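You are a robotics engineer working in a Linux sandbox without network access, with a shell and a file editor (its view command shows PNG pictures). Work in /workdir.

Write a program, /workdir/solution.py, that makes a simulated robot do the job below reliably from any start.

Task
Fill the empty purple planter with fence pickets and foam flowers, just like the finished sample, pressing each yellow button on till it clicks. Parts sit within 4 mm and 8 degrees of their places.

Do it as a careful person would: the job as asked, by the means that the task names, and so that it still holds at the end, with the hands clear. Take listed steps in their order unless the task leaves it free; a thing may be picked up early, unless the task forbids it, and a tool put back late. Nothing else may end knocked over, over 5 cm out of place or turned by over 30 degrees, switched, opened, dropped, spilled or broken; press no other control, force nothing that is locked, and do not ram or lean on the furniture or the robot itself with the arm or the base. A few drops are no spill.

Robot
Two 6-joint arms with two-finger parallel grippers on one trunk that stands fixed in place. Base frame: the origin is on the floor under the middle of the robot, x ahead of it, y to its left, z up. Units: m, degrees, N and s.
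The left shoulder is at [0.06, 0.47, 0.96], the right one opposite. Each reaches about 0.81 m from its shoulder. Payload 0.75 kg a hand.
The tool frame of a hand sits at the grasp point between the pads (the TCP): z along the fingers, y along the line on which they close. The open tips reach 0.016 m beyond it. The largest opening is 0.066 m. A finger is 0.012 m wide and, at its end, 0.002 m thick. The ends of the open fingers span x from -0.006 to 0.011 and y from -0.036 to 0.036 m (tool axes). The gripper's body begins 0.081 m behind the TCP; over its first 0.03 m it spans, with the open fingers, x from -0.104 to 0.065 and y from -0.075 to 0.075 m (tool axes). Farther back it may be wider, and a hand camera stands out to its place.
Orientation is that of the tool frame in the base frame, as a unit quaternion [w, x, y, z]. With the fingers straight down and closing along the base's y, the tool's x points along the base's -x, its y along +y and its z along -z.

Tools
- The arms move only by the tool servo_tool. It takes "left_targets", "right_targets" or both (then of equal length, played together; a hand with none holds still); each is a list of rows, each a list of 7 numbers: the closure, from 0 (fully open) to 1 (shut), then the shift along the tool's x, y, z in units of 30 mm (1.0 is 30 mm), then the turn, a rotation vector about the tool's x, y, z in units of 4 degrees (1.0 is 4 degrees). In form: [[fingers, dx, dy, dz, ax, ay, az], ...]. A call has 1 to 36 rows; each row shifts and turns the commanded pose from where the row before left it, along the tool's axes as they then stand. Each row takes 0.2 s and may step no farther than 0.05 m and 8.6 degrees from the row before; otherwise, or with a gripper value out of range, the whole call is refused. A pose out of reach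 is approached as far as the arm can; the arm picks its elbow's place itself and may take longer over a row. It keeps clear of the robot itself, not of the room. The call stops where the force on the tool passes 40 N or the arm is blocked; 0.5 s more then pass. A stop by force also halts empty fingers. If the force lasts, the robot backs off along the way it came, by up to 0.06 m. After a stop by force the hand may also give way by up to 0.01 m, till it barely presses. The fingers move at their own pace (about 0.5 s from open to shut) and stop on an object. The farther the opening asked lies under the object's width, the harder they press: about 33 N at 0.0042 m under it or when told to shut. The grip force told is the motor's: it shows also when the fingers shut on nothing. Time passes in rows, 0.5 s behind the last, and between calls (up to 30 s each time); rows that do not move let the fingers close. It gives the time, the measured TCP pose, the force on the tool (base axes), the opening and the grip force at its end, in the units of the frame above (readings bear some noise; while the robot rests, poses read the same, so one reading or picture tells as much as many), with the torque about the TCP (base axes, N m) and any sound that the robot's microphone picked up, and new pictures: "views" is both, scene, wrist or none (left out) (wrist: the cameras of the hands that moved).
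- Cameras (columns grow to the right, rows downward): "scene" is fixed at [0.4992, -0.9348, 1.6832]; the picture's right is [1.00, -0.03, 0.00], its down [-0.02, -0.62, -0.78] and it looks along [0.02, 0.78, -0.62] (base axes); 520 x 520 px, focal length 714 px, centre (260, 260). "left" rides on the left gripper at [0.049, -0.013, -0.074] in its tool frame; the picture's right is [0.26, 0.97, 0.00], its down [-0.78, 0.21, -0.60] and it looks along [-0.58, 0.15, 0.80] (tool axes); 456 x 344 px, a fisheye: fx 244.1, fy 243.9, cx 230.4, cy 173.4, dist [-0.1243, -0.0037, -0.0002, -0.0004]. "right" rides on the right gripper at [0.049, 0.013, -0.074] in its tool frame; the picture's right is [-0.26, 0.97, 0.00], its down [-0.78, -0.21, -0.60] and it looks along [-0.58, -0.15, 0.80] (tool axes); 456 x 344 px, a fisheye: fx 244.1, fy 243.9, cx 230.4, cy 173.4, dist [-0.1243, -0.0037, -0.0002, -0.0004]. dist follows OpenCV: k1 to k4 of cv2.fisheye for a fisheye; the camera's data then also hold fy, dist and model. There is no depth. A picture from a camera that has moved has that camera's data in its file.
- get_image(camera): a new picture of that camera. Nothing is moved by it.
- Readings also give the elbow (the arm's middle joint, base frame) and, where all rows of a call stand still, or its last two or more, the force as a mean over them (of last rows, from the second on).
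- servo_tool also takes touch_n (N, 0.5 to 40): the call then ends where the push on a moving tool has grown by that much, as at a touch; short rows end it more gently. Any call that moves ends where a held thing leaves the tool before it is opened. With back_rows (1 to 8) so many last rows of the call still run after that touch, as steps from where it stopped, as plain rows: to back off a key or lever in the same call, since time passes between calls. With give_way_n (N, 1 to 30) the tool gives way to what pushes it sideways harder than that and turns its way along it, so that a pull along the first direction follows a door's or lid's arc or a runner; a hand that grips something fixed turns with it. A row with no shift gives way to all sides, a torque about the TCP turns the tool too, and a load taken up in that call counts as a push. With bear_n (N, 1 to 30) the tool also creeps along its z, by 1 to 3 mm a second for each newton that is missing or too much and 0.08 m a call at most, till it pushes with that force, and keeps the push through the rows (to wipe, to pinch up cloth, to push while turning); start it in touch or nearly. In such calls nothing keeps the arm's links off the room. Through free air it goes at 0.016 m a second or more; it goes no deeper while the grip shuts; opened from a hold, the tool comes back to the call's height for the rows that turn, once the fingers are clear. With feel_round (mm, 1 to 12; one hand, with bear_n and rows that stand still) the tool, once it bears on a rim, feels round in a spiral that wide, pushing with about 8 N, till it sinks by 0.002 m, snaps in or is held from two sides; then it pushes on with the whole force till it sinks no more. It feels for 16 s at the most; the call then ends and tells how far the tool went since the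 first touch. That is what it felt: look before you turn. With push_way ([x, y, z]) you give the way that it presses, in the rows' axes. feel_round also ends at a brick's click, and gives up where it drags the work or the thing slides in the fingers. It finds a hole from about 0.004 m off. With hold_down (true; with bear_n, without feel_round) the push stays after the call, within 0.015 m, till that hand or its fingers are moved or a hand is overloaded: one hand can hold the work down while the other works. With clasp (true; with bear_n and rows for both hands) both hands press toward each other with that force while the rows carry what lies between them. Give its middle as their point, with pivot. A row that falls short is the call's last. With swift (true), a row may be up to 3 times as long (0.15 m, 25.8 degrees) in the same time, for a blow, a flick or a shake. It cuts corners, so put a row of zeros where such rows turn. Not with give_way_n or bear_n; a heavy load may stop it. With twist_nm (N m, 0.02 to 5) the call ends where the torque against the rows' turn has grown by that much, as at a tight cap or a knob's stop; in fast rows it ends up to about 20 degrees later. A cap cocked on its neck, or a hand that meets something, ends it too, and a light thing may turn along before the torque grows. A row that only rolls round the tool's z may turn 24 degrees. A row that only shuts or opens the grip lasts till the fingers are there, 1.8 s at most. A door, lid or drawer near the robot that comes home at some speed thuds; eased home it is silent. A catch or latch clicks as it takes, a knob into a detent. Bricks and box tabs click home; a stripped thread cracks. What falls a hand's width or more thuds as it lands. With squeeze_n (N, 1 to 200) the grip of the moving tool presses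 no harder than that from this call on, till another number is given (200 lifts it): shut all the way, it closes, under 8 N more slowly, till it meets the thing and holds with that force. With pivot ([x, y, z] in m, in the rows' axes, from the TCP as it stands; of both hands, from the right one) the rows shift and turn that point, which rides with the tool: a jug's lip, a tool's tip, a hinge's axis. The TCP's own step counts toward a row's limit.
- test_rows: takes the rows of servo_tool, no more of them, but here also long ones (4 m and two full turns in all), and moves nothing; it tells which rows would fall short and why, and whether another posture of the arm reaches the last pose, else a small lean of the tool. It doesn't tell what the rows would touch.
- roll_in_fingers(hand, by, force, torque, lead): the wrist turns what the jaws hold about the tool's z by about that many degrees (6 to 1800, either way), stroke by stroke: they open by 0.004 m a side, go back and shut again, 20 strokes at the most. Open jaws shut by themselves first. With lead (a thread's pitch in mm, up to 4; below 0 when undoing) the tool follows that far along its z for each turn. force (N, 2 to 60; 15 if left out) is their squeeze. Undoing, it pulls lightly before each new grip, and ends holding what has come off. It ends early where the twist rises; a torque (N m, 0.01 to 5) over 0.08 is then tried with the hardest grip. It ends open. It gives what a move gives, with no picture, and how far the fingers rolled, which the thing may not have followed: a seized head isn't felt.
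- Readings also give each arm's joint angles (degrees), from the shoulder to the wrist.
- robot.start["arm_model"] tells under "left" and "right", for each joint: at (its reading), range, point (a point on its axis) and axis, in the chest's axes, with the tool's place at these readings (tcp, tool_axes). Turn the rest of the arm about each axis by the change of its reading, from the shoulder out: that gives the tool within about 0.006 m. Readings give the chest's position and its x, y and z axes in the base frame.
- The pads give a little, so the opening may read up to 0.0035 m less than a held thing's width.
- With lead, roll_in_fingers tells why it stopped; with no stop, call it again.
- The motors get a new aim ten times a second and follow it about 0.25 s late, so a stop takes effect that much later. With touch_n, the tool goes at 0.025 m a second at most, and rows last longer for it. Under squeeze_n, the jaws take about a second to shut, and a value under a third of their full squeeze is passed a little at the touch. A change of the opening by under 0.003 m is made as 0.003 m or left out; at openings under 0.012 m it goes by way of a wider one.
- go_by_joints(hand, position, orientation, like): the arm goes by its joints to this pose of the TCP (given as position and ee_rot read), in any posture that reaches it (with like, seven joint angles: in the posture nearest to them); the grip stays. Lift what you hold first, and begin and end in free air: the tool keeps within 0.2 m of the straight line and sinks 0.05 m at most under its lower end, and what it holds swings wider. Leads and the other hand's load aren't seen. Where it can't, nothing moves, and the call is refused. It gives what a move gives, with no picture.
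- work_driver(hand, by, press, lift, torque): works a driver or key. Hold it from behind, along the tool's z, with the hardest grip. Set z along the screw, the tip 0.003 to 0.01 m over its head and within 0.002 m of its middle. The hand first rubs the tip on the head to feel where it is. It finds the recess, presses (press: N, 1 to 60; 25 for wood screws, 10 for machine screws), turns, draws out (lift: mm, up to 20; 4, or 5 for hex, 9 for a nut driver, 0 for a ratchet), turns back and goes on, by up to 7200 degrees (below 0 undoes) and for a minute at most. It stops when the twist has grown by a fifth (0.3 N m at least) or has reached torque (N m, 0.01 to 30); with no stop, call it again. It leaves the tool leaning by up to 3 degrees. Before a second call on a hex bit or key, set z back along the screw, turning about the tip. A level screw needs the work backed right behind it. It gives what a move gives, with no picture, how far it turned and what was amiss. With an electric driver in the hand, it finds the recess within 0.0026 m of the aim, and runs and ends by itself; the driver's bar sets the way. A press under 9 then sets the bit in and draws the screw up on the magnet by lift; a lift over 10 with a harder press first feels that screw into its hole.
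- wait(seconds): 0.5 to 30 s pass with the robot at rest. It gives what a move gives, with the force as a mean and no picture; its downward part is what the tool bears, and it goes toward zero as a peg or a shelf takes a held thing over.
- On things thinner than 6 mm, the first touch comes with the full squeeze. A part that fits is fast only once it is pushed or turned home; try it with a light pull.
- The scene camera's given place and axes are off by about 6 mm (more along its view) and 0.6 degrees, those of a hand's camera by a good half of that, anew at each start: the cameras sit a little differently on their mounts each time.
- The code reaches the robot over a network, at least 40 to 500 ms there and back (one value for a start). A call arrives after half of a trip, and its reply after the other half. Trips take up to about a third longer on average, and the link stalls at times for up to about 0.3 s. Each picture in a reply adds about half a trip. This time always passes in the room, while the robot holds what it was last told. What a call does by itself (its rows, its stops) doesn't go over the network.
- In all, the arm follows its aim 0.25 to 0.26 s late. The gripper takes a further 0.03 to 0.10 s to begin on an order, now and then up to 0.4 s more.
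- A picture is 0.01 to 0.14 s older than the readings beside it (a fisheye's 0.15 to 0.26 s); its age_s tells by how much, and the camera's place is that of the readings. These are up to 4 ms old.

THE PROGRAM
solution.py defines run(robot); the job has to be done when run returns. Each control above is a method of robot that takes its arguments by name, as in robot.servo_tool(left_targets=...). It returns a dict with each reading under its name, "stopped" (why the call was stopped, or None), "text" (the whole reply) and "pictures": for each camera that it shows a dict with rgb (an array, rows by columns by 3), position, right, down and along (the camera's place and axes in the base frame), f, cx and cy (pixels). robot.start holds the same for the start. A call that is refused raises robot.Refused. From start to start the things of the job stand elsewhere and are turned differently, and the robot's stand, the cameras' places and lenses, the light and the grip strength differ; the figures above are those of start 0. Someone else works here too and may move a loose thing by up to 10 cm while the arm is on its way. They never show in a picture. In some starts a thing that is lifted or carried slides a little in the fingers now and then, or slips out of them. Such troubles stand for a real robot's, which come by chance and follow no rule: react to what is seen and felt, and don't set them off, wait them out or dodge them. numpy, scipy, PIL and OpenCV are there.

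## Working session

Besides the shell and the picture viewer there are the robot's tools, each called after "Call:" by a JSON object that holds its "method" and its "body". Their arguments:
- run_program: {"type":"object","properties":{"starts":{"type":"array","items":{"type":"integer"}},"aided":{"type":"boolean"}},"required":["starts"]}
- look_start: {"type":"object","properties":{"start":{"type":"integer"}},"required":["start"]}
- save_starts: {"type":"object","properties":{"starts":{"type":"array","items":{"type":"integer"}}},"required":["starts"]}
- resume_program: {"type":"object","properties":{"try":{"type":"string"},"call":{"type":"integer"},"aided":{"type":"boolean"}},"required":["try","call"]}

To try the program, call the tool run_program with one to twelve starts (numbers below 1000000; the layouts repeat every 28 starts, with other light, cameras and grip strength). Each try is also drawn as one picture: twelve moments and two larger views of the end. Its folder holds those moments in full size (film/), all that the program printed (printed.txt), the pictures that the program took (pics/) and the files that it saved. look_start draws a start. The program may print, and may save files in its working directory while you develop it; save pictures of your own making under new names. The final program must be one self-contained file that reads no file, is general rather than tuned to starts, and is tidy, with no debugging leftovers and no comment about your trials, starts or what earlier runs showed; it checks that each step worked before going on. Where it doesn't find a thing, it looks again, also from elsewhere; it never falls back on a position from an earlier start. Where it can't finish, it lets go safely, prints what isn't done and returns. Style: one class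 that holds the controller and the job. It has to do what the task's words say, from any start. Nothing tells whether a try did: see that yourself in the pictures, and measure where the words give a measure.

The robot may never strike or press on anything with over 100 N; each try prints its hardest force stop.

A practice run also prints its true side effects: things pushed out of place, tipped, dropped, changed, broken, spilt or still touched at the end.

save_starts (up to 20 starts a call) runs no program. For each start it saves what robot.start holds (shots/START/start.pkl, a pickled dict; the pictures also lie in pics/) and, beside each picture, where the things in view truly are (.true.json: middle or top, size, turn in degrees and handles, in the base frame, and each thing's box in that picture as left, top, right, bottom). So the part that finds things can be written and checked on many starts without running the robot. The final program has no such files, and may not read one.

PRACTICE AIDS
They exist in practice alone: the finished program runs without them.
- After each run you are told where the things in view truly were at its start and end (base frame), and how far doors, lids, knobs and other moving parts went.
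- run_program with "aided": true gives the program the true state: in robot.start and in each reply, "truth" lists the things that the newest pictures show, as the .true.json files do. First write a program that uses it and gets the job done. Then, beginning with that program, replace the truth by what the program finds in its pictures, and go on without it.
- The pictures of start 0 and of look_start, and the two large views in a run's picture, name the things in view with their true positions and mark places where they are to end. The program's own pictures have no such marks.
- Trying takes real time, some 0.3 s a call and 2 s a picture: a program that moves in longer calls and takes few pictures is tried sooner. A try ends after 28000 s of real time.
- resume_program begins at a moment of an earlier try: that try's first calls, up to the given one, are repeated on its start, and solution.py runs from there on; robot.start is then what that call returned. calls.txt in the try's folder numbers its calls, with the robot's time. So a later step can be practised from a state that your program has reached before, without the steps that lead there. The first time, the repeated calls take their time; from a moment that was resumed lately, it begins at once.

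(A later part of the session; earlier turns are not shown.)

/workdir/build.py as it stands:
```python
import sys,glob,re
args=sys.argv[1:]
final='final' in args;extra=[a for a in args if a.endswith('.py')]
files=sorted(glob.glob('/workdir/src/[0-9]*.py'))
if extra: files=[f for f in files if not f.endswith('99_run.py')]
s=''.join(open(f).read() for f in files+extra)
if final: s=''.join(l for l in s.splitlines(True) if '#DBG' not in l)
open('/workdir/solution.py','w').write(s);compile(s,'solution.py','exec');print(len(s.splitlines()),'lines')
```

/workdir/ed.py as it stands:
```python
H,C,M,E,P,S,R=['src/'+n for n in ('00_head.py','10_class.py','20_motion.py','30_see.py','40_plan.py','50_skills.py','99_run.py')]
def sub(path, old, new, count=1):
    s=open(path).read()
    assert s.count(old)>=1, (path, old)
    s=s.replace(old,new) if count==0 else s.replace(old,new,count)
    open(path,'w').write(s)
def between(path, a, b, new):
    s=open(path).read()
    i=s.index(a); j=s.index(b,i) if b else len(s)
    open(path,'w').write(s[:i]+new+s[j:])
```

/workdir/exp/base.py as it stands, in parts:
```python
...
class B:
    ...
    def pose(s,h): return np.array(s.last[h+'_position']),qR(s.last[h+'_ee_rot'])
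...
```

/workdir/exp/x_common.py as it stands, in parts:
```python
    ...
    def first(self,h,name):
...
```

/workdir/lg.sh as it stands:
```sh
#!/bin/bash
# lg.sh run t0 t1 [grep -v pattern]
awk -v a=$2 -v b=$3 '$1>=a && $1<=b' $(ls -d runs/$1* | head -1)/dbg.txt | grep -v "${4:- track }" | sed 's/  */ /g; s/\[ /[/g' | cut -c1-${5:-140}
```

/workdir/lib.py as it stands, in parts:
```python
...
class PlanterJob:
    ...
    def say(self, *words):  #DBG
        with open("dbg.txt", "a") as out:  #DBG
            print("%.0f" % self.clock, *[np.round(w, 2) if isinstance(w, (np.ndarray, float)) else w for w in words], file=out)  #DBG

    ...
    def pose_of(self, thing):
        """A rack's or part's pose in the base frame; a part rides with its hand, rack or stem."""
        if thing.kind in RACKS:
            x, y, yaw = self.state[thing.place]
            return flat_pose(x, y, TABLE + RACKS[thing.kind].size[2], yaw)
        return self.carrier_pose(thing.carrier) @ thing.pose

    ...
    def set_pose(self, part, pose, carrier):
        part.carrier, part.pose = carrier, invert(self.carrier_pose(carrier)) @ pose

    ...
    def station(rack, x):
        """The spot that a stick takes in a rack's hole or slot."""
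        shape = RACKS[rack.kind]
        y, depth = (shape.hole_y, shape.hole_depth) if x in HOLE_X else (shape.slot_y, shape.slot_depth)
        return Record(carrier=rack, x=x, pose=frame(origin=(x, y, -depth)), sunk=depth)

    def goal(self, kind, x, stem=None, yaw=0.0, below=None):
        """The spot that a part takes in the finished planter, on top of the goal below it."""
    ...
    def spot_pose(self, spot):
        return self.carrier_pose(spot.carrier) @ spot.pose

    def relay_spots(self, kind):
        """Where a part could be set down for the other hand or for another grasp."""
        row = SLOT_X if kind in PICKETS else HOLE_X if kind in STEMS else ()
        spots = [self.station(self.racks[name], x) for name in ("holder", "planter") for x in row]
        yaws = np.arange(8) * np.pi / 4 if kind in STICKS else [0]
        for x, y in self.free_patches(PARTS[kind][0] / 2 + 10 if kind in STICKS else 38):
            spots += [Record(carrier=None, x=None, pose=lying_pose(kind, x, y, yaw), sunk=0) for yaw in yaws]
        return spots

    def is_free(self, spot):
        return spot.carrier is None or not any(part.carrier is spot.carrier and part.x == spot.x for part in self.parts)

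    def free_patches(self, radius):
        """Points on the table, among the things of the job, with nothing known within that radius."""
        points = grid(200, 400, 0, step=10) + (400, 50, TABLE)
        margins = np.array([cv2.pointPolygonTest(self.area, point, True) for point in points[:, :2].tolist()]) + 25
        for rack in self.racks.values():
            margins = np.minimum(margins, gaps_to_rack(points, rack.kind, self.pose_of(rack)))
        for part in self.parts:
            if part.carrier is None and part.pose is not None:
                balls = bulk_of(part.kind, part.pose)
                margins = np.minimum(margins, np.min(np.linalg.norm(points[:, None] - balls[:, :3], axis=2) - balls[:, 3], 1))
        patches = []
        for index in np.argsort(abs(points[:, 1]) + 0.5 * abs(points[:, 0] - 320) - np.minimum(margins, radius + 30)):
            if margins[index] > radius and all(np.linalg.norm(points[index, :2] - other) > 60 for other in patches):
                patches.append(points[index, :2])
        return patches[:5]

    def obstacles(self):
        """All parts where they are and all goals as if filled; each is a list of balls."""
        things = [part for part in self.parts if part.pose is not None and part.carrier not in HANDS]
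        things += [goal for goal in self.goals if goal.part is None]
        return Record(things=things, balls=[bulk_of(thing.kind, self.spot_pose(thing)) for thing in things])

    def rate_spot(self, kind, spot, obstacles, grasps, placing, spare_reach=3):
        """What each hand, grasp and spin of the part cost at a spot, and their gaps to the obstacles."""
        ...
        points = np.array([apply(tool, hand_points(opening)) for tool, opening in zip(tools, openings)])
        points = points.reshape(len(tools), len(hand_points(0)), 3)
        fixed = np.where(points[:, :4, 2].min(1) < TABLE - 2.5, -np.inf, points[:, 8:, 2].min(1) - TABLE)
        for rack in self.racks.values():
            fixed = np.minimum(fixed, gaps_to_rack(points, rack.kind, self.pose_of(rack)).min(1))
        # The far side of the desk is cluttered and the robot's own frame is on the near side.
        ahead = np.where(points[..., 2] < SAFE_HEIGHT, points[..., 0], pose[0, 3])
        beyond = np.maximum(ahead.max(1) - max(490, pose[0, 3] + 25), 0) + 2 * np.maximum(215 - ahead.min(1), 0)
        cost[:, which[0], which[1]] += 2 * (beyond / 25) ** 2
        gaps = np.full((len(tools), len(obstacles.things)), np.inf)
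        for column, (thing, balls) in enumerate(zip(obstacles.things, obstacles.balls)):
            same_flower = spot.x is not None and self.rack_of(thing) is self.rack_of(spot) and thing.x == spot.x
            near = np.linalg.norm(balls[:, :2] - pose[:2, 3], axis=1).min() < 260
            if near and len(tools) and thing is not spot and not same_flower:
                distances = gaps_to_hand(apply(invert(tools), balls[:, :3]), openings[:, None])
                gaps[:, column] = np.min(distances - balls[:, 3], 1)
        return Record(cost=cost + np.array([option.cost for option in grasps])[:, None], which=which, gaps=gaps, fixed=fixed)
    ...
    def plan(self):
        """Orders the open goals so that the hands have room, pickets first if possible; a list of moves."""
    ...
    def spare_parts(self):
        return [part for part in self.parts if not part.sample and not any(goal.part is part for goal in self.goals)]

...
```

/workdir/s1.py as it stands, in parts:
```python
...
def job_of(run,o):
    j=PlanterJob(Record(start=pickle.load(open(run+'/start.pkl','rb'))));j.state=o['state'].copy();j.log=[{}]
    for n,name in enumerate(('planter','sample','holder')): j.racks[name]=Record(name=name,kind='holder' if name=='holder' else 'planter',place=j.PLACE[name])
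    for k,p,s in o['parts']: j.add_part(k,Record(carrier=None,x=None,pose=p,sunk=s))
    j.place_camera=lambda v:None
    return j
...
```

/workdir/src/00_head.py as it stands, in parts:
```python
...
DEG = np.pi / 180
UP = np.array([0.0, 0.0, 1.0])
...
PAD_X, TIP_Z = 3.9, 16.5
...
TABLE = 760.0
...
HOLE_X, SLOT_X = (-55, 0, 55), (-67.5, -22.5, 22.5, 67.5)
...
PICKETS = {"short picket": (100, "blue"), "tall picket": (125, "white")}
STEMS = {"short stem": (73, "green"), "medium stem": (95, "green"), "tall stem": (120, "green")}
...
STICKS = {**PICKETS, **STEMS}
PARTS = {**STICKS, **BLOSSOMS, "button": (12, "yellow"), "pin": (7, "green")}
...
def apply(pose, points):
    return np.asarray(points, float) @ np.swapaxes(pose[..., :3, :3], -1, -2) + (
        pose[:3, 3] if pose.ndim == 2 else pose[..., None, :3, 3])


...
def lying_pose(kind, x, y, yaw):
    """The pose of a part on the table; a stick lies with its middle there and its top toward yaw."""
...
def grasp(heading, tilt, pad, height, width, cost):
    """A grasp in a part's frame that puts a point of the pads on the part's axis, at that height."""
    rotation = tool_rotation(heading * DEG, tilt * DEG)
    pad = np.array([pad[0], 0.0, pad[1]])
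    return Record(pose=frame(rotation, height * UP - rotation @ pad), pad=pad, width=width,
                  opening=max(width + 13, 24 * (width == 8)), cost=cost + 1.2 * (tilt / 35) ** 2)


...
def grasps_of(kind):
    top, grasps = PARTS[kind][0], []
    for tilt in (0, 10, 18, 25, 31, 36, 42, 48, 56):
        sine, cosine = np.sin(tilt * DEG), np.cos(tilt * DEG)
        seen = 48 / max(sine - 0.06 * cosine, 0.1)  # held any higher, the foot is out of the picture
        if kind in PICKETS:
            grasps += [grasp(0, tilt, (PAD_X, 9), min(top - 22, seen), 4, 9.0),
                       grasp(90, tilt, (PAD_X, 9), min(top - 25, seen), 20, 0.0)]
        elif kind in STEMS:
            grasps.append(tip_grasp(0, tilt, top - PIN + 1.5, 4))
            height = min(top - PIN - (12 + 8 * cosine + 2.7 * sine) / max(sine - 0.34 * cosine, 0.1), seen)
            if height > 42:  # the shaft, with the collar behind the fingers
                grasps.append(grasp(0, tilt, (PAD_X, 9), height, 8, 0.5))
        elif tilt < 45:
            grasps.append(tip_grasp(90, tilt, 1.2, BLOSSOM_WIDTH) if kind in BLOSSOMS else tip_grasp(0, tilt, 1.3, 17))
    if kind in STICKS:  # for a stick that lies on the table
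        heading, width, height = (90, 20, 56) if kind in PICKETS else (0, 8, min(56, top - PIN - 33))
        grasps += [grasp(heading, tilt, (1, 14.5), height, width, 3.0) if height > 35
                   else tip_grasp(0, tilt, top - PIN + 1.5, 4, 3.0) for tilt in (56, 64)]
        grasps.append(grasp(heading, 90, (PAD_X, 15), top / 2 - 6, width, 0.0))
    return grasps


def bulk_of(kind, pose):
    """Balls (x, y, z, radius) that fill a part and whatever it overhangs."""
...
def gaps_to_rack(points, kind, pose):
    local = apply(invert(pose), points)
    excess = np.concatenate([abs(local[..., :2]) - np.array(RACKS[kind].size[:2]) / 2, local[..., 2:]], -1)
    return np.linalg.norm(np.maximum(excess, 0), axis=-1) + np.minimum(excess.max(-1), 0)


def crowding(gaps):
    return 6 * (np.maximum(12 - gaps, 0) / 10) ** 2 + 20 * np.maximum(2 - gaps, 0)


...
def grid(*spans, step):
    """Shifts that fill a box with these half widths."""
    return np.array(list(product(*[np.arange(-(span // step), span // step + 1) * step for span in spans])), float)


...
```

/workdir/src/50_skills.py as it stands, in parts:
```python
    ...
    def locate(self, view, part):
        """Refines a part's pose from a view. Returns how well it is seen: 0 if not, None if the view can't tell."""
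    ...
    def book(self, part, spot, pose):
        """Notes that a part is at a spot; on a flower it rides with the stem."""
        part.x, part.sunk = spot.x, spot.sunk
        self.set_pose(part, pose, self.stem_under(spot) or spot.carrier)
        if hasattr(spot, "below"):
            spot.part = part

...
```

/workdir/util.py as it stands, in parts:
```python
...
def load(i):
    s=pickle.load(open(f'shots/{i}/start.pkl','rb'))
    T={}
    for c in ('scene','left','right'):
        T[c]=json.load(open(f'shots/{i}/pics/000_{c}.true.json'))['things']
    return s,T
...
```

```bash
cd /workdir && grep -B2 -A1 "left the tool" runs/0[23]*/dbg.txt | grep -v "track\|^--" | sed 's/runs.//; s/.dbg.txt//; s/; the commanded.*//' | cut -c1-130 | head -50; ./lg.sh 031_start224 960 1062 "track" 150 | cut -c1-150 | head -40
```

```text
020_start4-416   locate 310 button held *0.48/29/0.0 0.50/30/0.0 0.50/30/0.0 [ 0.44 -0.04  0.71 -0.   -0.   -0.  ]
020_start4-416   spin 22 4.98
020_start4:419    >> stopped in row 7 (left hand): the held thing left the tool
021_start21-929   locate 688 button  *0.91/46/0.0 0.91/46/0.0 [ 0.08 -0.11  0.4  -0.05  0.06 -4.26]
021_start21-934   at grasp [ 0.17 -0.3   1.92]
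021_start21:936    >> stopped in row 3 (left hand): the held thing left the tool
021_start21-936   opening 0.0
027_start14-1311   spin 1 1.39
027_start14-1311   spin 1 1.39
027_start14:1313    >> heard: thud stopped in row 1 (left hand): the held thing left the tool
027_start14-1313 LOST button
028_start14-1316   locate 832 button held *0.63/30/0.8 0.69/29/0.8 0.69/29/0.8 [-0.06  0.15 -0.25  0.    0.   -0.  ]
028_start14:1319    >> stopped in row 1 (left hand): the held thing left the tool
028_start14-1319 LOST button
030_start206-603   at grasp 0.77
030_start206-606   opening 35.6
030_start206:608    >> stopped in row 5 (left hand): the held thing left the tool
030_start206-608 LOST pink blossom
030_start206-650   at grasp 0.52
030_start206-652   opening 35.6
030_start206:654    >> stopped in row 4 (left hand): the held thing left the tool
030_start206-654 LOST pink blossom
030_start218-458 LOST short picket
030_start218-458 SETBACK the short picket is not where it should be
030_start218:460    >> stopped in row 4 (left hand): the held thing left the tool
960 locate 716 red blossom held *0.48/102/0.0 0.70/105/0.0 0.57/107/0.0 [0.03 0. 0.06 0. 0.01 -0.11]
960 attempt 0 0.78
961 probe [0.74 0.2 1.96] off 0.66 step 2.0 force 0.0 [-10.8 10.9 1.6]
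962 probe [-0. -0.87 1.74] off 0.67 step 0.0 force 0.0 [-8.6 9. 1.2]
962 probe [0.38 -0.69 1.51] off 0.50 step 0.0 force 0.0 [-2.1 2.2 0.7]
963 probe [0.91 -0.18 1.46] off 0.71 step 0.0 force 0.0 [4.8 -5.7 0.9]
964 probe [0.11 0.25 1.42] off 0.45 step 0.0 force 0.0 [6.4 -6. 0.1]
965 probe [-0.57 0.33 2.06] off 1.04 step 0.0 force 0.0 [-15.4 17.1 -3.1]
966 probe [-0.26 -0.13 2.04] off 0.55 step 0.0 force 0.0 [0.8 -1.5 3.4]
966 probe [0.65 -0.07 1.87] off 0.43 step 0.0 force 0.0 [-6.3 5.5 3.7]
967 probe [0.59 -0.52 1.76] off 0.43 step 0.0 force 0.0 [-4.4 4.5 0.4]
968 probe [-0.8 -0.74 1.55] off 1.13 step 0.0 force 0.0 [0.6 0.3 0.1]
969 probe [-0.2 -0.11 1.8 ] off 0.47 step 0.0 force 0.0 [-5.7 6. -1.7]
970 probe [-1.75 1.63 -2.89] off 1.77 step 2.0 force 0.0 [10.6 -12.1 2. ]
970 probe [0.61 -0.75 -3.93] off 1.73 step 2.0 force 0.9 [0.4 -1.2 5.3]
971 probe [-0.26 0.39 -5.94] off 0.77 step 2.0 force 0.0 [4.3 -5.2 1.3]
971 contact [-0.23 0.39 -5.88]
972 probe [0.45 -0.3 -7.7 ] off 2.11 step 3.0 force 1.1 [3. -3.1 4. ]
973 probe [0.05 -0.61 -9.48] off 2.48 step 3.0 force 1.1 [2.5 -2. 5.1]
973 probe [-0.83 0.17 -14.05] off 2.41 step 3.0 force 0.0 [8. -9.4 5.4]
977 locate 737 red blossom *0.90/80/0.0 0.80/83/0.0 [0.54 0.88 -0.9 -1.48 -0.26 1.5 ]
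977 PLAN tst+0:L56/4>T=235 bbu-55:L0/17=10 bbu+55:L10/17=10 obl+0:L0/42=10 bbu+0:L18/17=12
990 locate 740 tall stem *0.96/57/1.0 0.96/57/1.0 [0.96 -0.26 -0.49 0.02 0.1 -0.14]
992 >> left hand out of reach, approached as far as the arm can: row 9 (row 9: the arm would meet the robot's body; short by 0.011 m and 0.0 degrees)
995 NOTE anchored [-0.01 1.92 -6.28 0.79 0.5 -0.1 ]
998 >> left hand out of reach, approached as far as the arm can: row 9 (row 9: the arm would meet the robot's body; short by 0.004 m and 0.0 degrees)
1000 NOTE anchored [-0.55 0.08 -6.41 0.71 0.16 0.03]
1004 >> left hand out of reach, approached as far as the arm can: row 10 (row 10: the arm would meet the robot's body; short by 0.003 m and 0.0 degree
1004 SETBACK the left arm doesn't get there
1004 PLAN tst+0:L56/4>T=235 bbu-55:L0/17=10 bbu+55:L10/17=10 obl+0:L0/42=10 bbu+0:L18/17=12
1008 NOTE anchored [-0.2 -0.66 -5.09 0.45 0.13 0.04]
1011 locate 749 tall stem *1.00/69/1.0 1.00/69/1.0 [0.23 -0.13 -0.82 0.01 0.17 -0.28]
1014 >> left hand out of reach, approached as far as the arm can: row 10 (row 10: the arm would meet the robot's body; short by 0.012 m and 0.0 degree
1016 NOTE anchored [-0.44 0.69 -8.86 0.99 0.26 -0.14]
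1019 >> left hand out of reach, approached as far as the arm can: row 9 (row 9: the arm would meet the robot's body; short by 0.006 m and 0.0 degrees)
1022 NOTE anchored [-0.06 0.14 -5.55 0.59 0.18 -0.03]
1025 >> left hand out of reach, approached as far as the arm can: row 9 (row 9: the arm would meet the robot's body; short by 0.006 m and 0.0 degrees)
1025 SETBACK the left arm doesn't get there
1025 PLAN tst+0:R56/4>T=235 bbu-55:L0/17=10 bbu+55:L10/17=10 obl+0:L0/42=10 bbu+0:L18/17=12
1029 NOTE anchored [-0.31 -0.69 -5.09 0.41 0.05 -0.08]
```

```bash
cd /workdir && cat > s2.py <<'EOF'
"""offline planner at a moment of a run: RUN t [kind]"""
from s1 import *
def job_then(run,t):
    run=glob.glob('runs/%s*'%run)[0];L=pickle.load(open(run+'/log.pkl','rb'))
    P=[o for o in L if 'view_pose' in o and o.get('parts')];o=[o for o in P if o['t']>=t][0]
    j=job_of(run,o);first=[o for o in P if len(o['parts'])>=26][0]
    j.area=cv2.convexHull(np.float32([p[:2,3] for k,p,s in first['parts']]))
    j.goals=[j.goal(k,x) for k,x in zip(('short picket','tall picket','tall picket','short picket'),SLOT_X)]
    for x,st,bl in zip(HOLE_X,('medium stem','tall stem','short stem'),('pink blossom','orange blossom','red blossom')):
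        j.goals.append(j.goal(st,x));j.goals.append(j.goal(bl,x,st,0,j.goals[-1]));j.goals.append(j.goal('button',x,st,0,j.goals[-1]))
    for n,p in enumerate(j.parts):
        p.sample=n<13
        if p.sample: continue
        for g in j.goals:
            if g.kind==p.kind and np.linalg.norm(j.spot_pose(g)[:3,3]-j.pose_of(p)[:3,3])<7: g.part=p
        for name in ('holder','planter'):
            for x in (SLOT_X if p.kind in PICKETS else HOLE_X if p.kind in STEMS else ()):
                s=j.station(j.racks[name],x)
                if p.sunk and p.carrier is None and np.linalg.norm(j.spot_pose(s)[:3,3]-p.pose[:3,3])<9: p.x=x;j.set_pose(p,p.pose,s.carrier)
    return j
def name(m): return "%s:%s%d/%d>%s=%.0f"%(m.part.kind,m.hand[0].upper(),np.arccos(-m.grasp.pose[2,2])/DEG+.5,m.grasp.width,'goal' if m.spot is m.goal else m.spot.carrier.name[0]+'%+d'%m.spot.x if m.spot.carrier else 'T%s'%np.r_[m.spot.pose[:2,3],np.arctan2(*m.spot.pose[1::-1,2])/DEG].round(),m.cost)
CASES=[('030_start206',262,'short picket'),('031_start224',335,'tall stem'),('031_start224',985,'tall stem'),('031_start226',445,'short picket'),('031_start226',745,'tall picket'),('031_start227',935,'medium stem'),('031_start225',330,'short picket'),('030_start221',570,'tall stem')]
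if __name__=='__main__':
  for run,t,kind in CASES:
    j=job_then(run,t);p=[p for p in j.spare_parts() if p.kind==kind and p.carrier is None][0];out=[]
    for leg in range(4):
        t0=time.time();ms=[m for m in j.plan() if m.part is p];dt=time.time()-t0
        if not ms: out.append('none');break
        m=ms[0];out.append(name(m).split(':')[1])
        if m.spot is m.goal: break
        j.book(p,m.spot,j.spot_pose(m.spot))
    print(run[4:],t,kind,'patches',len(j.free_patches(PARTS[kind][0]/2+10)),'%.0fs'%dt,*out)
EOF
python3 s2.py
```

```text
start206 262 short picket patches 0 1s none
start224 335 tall stem patches 0 1s L56/4>T[ 432.  242. -135.]=235 L56/8>goal=23
start224 985 tall stem patches 1 0s L56/4>T[ 432.  242. -135.]=235 L56/8>goal=23
start226 445 short picket patches 0 1s none
start226 745 tall picket patches 0 1s none
start227 935 medium stem patches 0 0s L90/8>T[340. -57.  90.]=164 L56/8>goal=24
start225 330 short picket patches 4 1s R56/20>goal=26
start221 570 tall stem patches 0 1s L56/8>goal=23
```

```bash
cd /workdir && cat > /tmp/e.py <<'EOF'
from ed import *
between(P,'''        yaws = np.arange(8) * np.pi / 4 if kind in STICKS else [0]''','''    def is_free(''','''        yaws = np.arange(8) * np.pi / 4 if kind in STICKS else [0]
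        poses = [lying_pose(kind, x, y, yaw) for x, y in self.free_patches(24 if kind in STICKS else 38) for yaw in yaws]
        return spots + [Record(carrier=None, x=None, pose=pose, sunk=0) for pose in poses
                        if self.clearance(bulk_of(kind, pose)[:, :3]).min() > 12]

''')
between(P,'''    def free_patches(self, radius):''','''        patches = []''','''    def clearance(self, points):
        """How far points near the table are from all known things and from the clutter around them."""
        margins = np.array([cv2.pointPolygonTest(self.area, point, True) for point in points[:, :2].tolist()]) + 25
        for rack in self.racks.values():
            margins = np.minimum(margins, gaps_to_rack(points, rack.kind, self.pose_of(rack)))
        for part in self.parts:
            if part.carrier is None and part.pose is not None:
                balls = bulk_of(part.kind, part.pose)
                margins = np.minimum(margins, np.min(np.linalg.norm(points[:, None] - balls[:, :3], axis=2) - balls[:, 3], 1))
        return margins

    def free_patches(self, radius):
        """Points on the table, among the things of the job, with nothing known within that radius."""
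        points = grid(200, 400, 0, step=10) + (400, 50, TABLE)
        margins = self.clearance(points)
''')
sub(P,'''        return patches[:5]''','''        return patches[:7]''')
sub(P,'''        cost[:, which[0], which[1]] += 2 * (beyond / 25) ** 2''','''        cost[:, which[0], which[1]] += np.where(beyond < 100, 2 * (beyond / 25) ** 2, np.inf)''')
sub(H,'''        grasps.append(grasp(heading, 90, (PAD_X, 15), top / 2 - 6, width, 0.0))''','''        grasps += [grasp(heading, tilt, (PAD_X, 15), top / 2 - 6, width, 0.0) for tilt in (72, 90, 108, 126)]''')
sub(H,'''cost=cost + 1.2 * (tilt / 35) ** 2)''','''cost=cost + 1.2 * (min(tilt, 80) / 35) ** 2)''')
EOF
PYTHONPATH=. python3 /tmp/e.py; python3 s2.py; python3 t3.py b 2>&1 | tail -32 | cut -c1-200
```

```text
start206 262 short picket patches 0 2s none
start224 335 tall stem patches 1 1s none
start224 985 tall stem patches 2 0s none
start226 445 short picket patches 0 2s none
start226 745 tall picket patches 0 1s none
start227 935 medium stem patches 1 1s none
start225 330 short picket patches 4 1s R56/20>goal=26
start221 570 tall stem patches 0 1s L72/8>goal=21
0 13 250 e35 s63 tpi-22:L42/20=21(e35,94 s63) spi+67:R25/20>h-67=36(e68,48 s53) tpi+22:R25/20>h-67=39(e86,45 s51) tst+0:R48/8=20(e98,38 s62) spi-67:R25/20>h-67=37(e78,48 s53) mst-55:L36/4=15(e42,102 s
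1 13 154 e54 s59 
2 13 246 e41 s63 mst-55:R48/8=20(e108,42 s63) spi-67:R48/20>p+67=28(e115,45 s59) tpi-22:R42/20>p+67=27(e96,41 s59) tpi+22:R48/20>p+67=29(e122,45 s59) spi+67:R42/20=20(e105,41 s59) bbu+0:L25/17=34(e43,
3 13 215 e46 s61 mst-55:R48/8=19(e102,46 s61) spi-67:R42/20>p+67=29(e99,49 s55) tpi-22:R42/20>p+67=26(e89,49 s55) tpi+22:R42/20>p+67=28(e116,49 s55)
4 13 198 e45 s58 spi-67:R42/20>p+67=28(e100,66 s46) tpi-22:R25/20>p+67=26(e102,55 s46)
5 13 217 e43 s60 spi-67:R48/20>p+22=30(e102,43 s60) tpi+22:R48/20=19(e93,43 s60) tpi-22:R36/20>p+67=35(e111,47 s53)
6 13 231 e39 s63 mst-55:L36/4=16(e39,86 s58) tst+0:L56/8=24(e46,61 s63) tpi+22:L42/20=16(e44,111 s59) spi-67:R42/20>h-67=31(e71,50 s55) tpi-22:R36/20>h-67=32(e91,42 s56) spi+67:R42/20>h-67=34(e84,50 s
7 13 225 e44 s61 mst-55:R56/8=20(e92,49 s61) spi-67:R48/20>p+67=31(e102,48 s57) tpi-22:R42/20>p+67=27(e90,44 s57) tpi+22:R42/20>p+67=31(e116,44 s57)
8 13 208 e47 s59 spi-67:R42/20>p+67=29(e93,47 s56) tpi-22:R42/20>p+67=26(e82,47 s56) tpi+22:R42/20>p+67=28(e111,47 s56)
9 13 227 e38 s63 spi+67:R56/20>p-67=32(e113,43 s63) tpi+22:R48/20>p-67=29(e102,38 s62) tpi-22:R48/20>p-67=34(e123,38 s62) spi-67:R48/20=22(e117,38 s62)
10 13 209 e47 s60 spi+67:L48/20>p-67=28(e47,106 s60) spi-67:R48/20>h-67=31(e84,47 s59) tpi-22:R18/20>h-22=30(e85,48 s49)
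11 13 194 e46 s59 spi-67:R18/20>h-67=26(e72,50 s51) tpi-22:R18/20>h-67=28(e93,48 s49)
12 13 213 e39 s58 mst-55:L36/4=16(e39,108 s58) spi-67:R42/20>p+67=28(e99,49 s55) tpi-22:R42/20>p+67=25(e89,49 s55) tpi+22:R42/20>p+67=28(e114,49 s55)
13 13 178 e47 s56 spi-67:R48/20>p-22=28(e88,55 s54)
14 13 282 e36 s63 tpi+22:L48/20=22(e40,89 s63) spi+67:R25/20>h-67=50(e63,36 s59) tpi-22:R10/20>h+67=46(e69,62 s41) tst+0:R18/4>h-55=26(e83,57 s43) spi-67:R25/20>h-67=40(e75,36 s59) mst-55:L48/8=18(e47
15 13 237 e44 s60 spi-67:R0/20>h-67=47(e73,56 s47) tpi-22:R0/20>h-67=29(e84,54 s45) spi+67:R0/20>h-67=27(e80,56 s47) mst-55:R36/4=14(e107,44 s54)
16 13 212 e39 s62 spi-67:R42/20>p+67=30(e98,59 s50) tpi+22:R48/20=21(e90,39 s62) tst+0:R25/4=15(e106,41 s51) tpi-22:R31/20>p+67=29(e107,49 s50)
17 13 186 e42 s62 sst+55:L42/4=15(e42,75 s60) spi+67:R56/20=24(e111,46 s62)
18 13 177 e42 s54 spi-67:R48/20>p+22=27(e91,66 s48) tpi+22:R31/20=16(e88,42 s54)
19 13 181 e47 s55 spi-67:R42/20>p-22=44(e62,53 s53)
20 13 191 e43 s61 spi+67:R48/20>p-67=29(e97,64 s49) tpi+22:R31/20>p-67=23(e76,51 s49) pbl-55:L31/42=13(e48,74 s61) tpi-22:R48/20=18(e114,43 s60)
21 13 196 e40 s58 spi+67:R25/20=16(e82,40 s56) tpi+22:R18/20>h-67=28(e97,56 s45) spi-67:R10/20>h-67=32(e82,49 s51) mst-55:L36/4=14(e43,104 s56)
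22 13 209 e43 s59 tpi-22:L42/20=15(e44,83 s59) spi+67:R31/20=19(e90,43 s56) tpi+22:R10/20>h-67=27(e92,52 s46) spi-67:R0/20>h-67=31(e76,43 s53)
23 13 177 e47 s55 tpi-22:R0/20>h-67=22(e98,52 s46) spi+67:R0/20>h-67=27(e88,54 s48)
24 13 208 e42 s58 tpi-22:L36/20=15(e42,92 s57) spi+67:R18/20>h-67=27(e74,54 s49) tpi+22:R18/20>h-67=28(e94,52 s47) spi-67:R10/20>h-67=34(e79,43 s53)
25 13 195 e47 s59 spi-67:R10/20>h-67=24(e79,61 s44) tpi-22:R10/20>h-67=24(e96,59 s42) spi+67:R0/20>h-67=27(e80,49 s50)
26 13 212 e38 s60 tpi-22:R42/20=18(e105,38 s60) spi-67:R0/20>h-67=47(e81,66 s41) tpi+22:R25/20=20(e114,39 s54) spi+67:R0/20>h-67=27(e88,66 s41)
27 13 223 e42 s64 tpi-22:R18/20>p+67=23(e78,53 s46) spi-67:R18/20>p+67=29(e90,55 s47) tpi+22:R31/20=20(e68,43 s53) spi+67:R0/20>h-67=27(e86,58 s46) bbu+0:L36/17=37(e42,93 s64)
```

```bash
cd /workdir && cat > s3.py <<'EOF'
from s2 import *
for run,t,kind in CASES[:6]:
    j=job_then(run,t);p=[p for p in j.spare_parts() if p.kind==kind and p.carrier is None][0]
    ob=j.obstacles();G=grasps_of(kind);r=j.rate_spot(kind,p,ob,G,False);present=np.array([not hasattr(x,'below') for x in ob.things])
    print(run[4:],kind,p.pose[:3,3].round(),p.pose[:3,2].round(1),'patches',len(j.free_patches(24)),'spots',sum(s.carrier is None for s in j.relay_spots(kind)))
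    o=[]
    for g in range(len(G)-6,len(G)):
        k=np.nonzero(r.which[0]==g)[0]
        if not len(k): o.append('%d:-'%(np.arccos(-G[g].pose[2,2])/DEG+.5));continue
        gap=np.minimum(r.gaps[k][:,present].min(1),r.fixed[k]);c=r.cost[:,g,r.which[1][k]].min(0);b=np.argmin(np.minimum(c,999)+crowding(np.maximum(gap,-30)))
        o.append('%d:c%.0f f%.0f g%.0f'%(np.arccos(-G[g].pose[2,2])/DEG+.5,c[b],r.fixed[k][b],r.gaps[k][b][present].min()))
    print('   ',' | '.join(o))
EOF
python3 s3.py
```

```text
start206 short picket [418.  26. 761.] [ 1.  -0.1 -0. ] patches 7 spots 1
    56:- | 64:- | 72:- | 90:- | 108:c13 f-inf g-6 | 126:c7 f-inf g17
start224 tall stem [380.   5. 763.] [-1.  -0.1  0. ] patches 7 spots 8
    56:cinf f7 g-4 | 64:c38 f14 g-4 | 72:c25 f10 g-4 | 90:c7 f13 g-3 | 108:c7 f15 g-4 | 126:c7 f-inf g-1
start224 tall stem [380.   5. 763.] [-1.  -0.1  0. ] patches 7 spots 6
    56:cinf f7 g-4 | 64:c38 f14 g-4 | 72:c25 f10 g-4 | 90:c7 f13 g-3 | 108:c7 f15 g-4 | 126:c7 f-inf g-1
start226 short picket [437. 183. 820.] [ 0.8 -0.1 -0.6] patches 7 spots 6
    56:- | 64:- | 72:- | 90:- | 108:cinf f-1 g31 | 126:c34 f-1 g8
start226 tall picket [419.  91. 819.] [ 0.9 -0.1 -0.5] patches 7 spots 4
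    56:- | 64:- | 72:- | 90:- | 108:cinf f4 g5 | 126:c24 f2 g-8
start227 medium stem [464. 161. 810.] [ 0.9  0.  -0.5] patches 7 spots 24
    56:- | 64:- | 72:- | 90:cinf f13 g6 | 108:c29 f-34 g-9 | 126:c54 f-3 g-7
```

```bash
cd /workdir && cat > /tmp/e.py <<'EOF'
from ed import *
sub(H,'''        grasps += [grasp(heading, tilt, (PAD_X, 15), top / 2 - 6, width, 0.0) for tilt in (72, 90, 108, 126)]''','''        grasps += [grasp(heading, 90, (PAD_X, 15), share * top, width, 0.0) for share in (0.44, 0.25, 0.6)]
        grasps += [grasp(heading, tilt, (PAD_X, 16), share * top, width, 2.0) for tilt in (108, 126) for share in (0.44, 0.25)]''')
sub(H,'''    if kind in STICKS:  # for a stick that lies on the table''','''    if kind in STICKS:  # for a stick that has fallen''')
EOF
PYTHONPATH=. python3 /tmp/e.py; python3 s2.py
```

```text
start206 262 short picket patches 0 2s none
start224 335 tall stem patches 1 1s R90/8>T[ 412. -142.  135.]=59 L56/8>goal=24
start224 985 tall stem patches 1 0s R90/8>T[ 420. -120.   90.]=60 L56/8>goal=25
start226 445 short picket patches 0 2s L126/20>T[350. -20. -90.]=127 R56/20>goal=26
start226 745 tall picket patches 0 1s none
start227 935 medium stem patches 1 1s none
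start225 330 short picket patches 4 1s R56/20>goal=26
start221 570 tall stem patches 0 1s L56/8>goal=23
```

```bash
cd /workdir && for a in "227 440" "228 345" "228 381" "228 180" "224 487" "225 123"; do set -- $a; grep "^$2 search" runs/031_start$1/dbg.txt | awk '$(NF-1)>30' | cut -d' ' -f5- | sed 's/  */ /g' | tr '\n' '|'; echo; done; ./lg.sh 031_start228 346 426 "track\|search\|table\|locate\|PLAN\|propped" 120 | head -20
```

```text
[420.35 359.12 761.78] 46.3 232.31|[473.69 131.2 834.24] 120.1 2.5|[473.69 131.2 834.24] 120.1 2.5|[472.18 129.99 855.48] 124.6 2.62|
[402.52 10.69 821.87] 89.1 1.25|[402.52 10.69 821.87] 89.1 1.25|[402.23 11.37 844.69] 91.4 1.98|
[402.58 10.62 821.96] 85.1 0.85|[402.58 10.62 821.96] 85.1 0.85|[401.84 10.77 844.85] 89.1 1.57|
[ 470.19 -114.38 815.05] 82.6 10.09|[542.32 -93.94 759.8 ] 90.9 64.95|[ 466.79 -112.94 827.18] 98.4 13.35|[ 582.88 -136.15 767.26] 85.0 105.38|
[ 518.46 -109.84 815.01] 90.1 7.69|[599.34 -46.89 763.26] 105.1 95.05|[ 516.3 -105.68 812.66] 121.6 9.27|[635.23 -88.93 760.74] 95.7 111.16|
[ 620.16 -133.68 761.37] 75.1 161.69|[ 584.89 -134.15 761.99] 57.9 129.84|[ 461.46 -208.64 827.25] 86.8 14.91|[ 455.76 -202.65 829.84] 103.0 16.7|[ 574.57 -136.66 760.93] 61.7 119.64|
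363 LOST short picket
363 SETBACK the short picket is not where it should be
381 FOUND short picket [401.84 10.77 844.85] 1.79 None 88.54
401 at grasp 0.68
403 opening 0.0
405 LOST short picket
405 SETBACK the short picket is not where it should be
426 FOUND short picket [405.26 9.75 822.02] 2.52 67.5 89.84
```

```bash
cd /workdir && cat > /tmp/e.py <<'EOF'
from ed import *
between(E,'''        for spot in spots + propped:''','''        if found:''','''        for spot, trust in [(spot, 1) for spot in spots] + [(spot, 0.75) for spot in propped]:
            trial = Record(**{**vars(spot), "kind": part.kind})
            score = sum(self.locate(view, trial) or 0 for view in views)
            ends = apply(self.pose_of(trial), np.outer((0, PARTS[part.kind][0]), UP))
            way = 0 if part.last_seen is None else np.linalg.norm((ends.mean(0) - part.last_seen)[:2])
            way += 3 * max(-cv2.pointPolygonTest(self.area, ends.mean(0)[:2].tolist(), True), 0)
            self.say("search", part.kind, ends.mean(0), score, way)  #DBG
            if score > 9 and not any(np.linalg.norm(ends - other.ends, axis=1).max() < 7 for other in found):
                found.append(Record(merit=trust * score * np.exp(-way / 250), spot=spot, pose=self.pose_of(trial), ends=ends))
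''')
EOF
PYTHONPATH=. python3 /tmp/e.py; mv src/98_drop.py drop_hook.py; python3 build.py
```

```text
2158 lines
```

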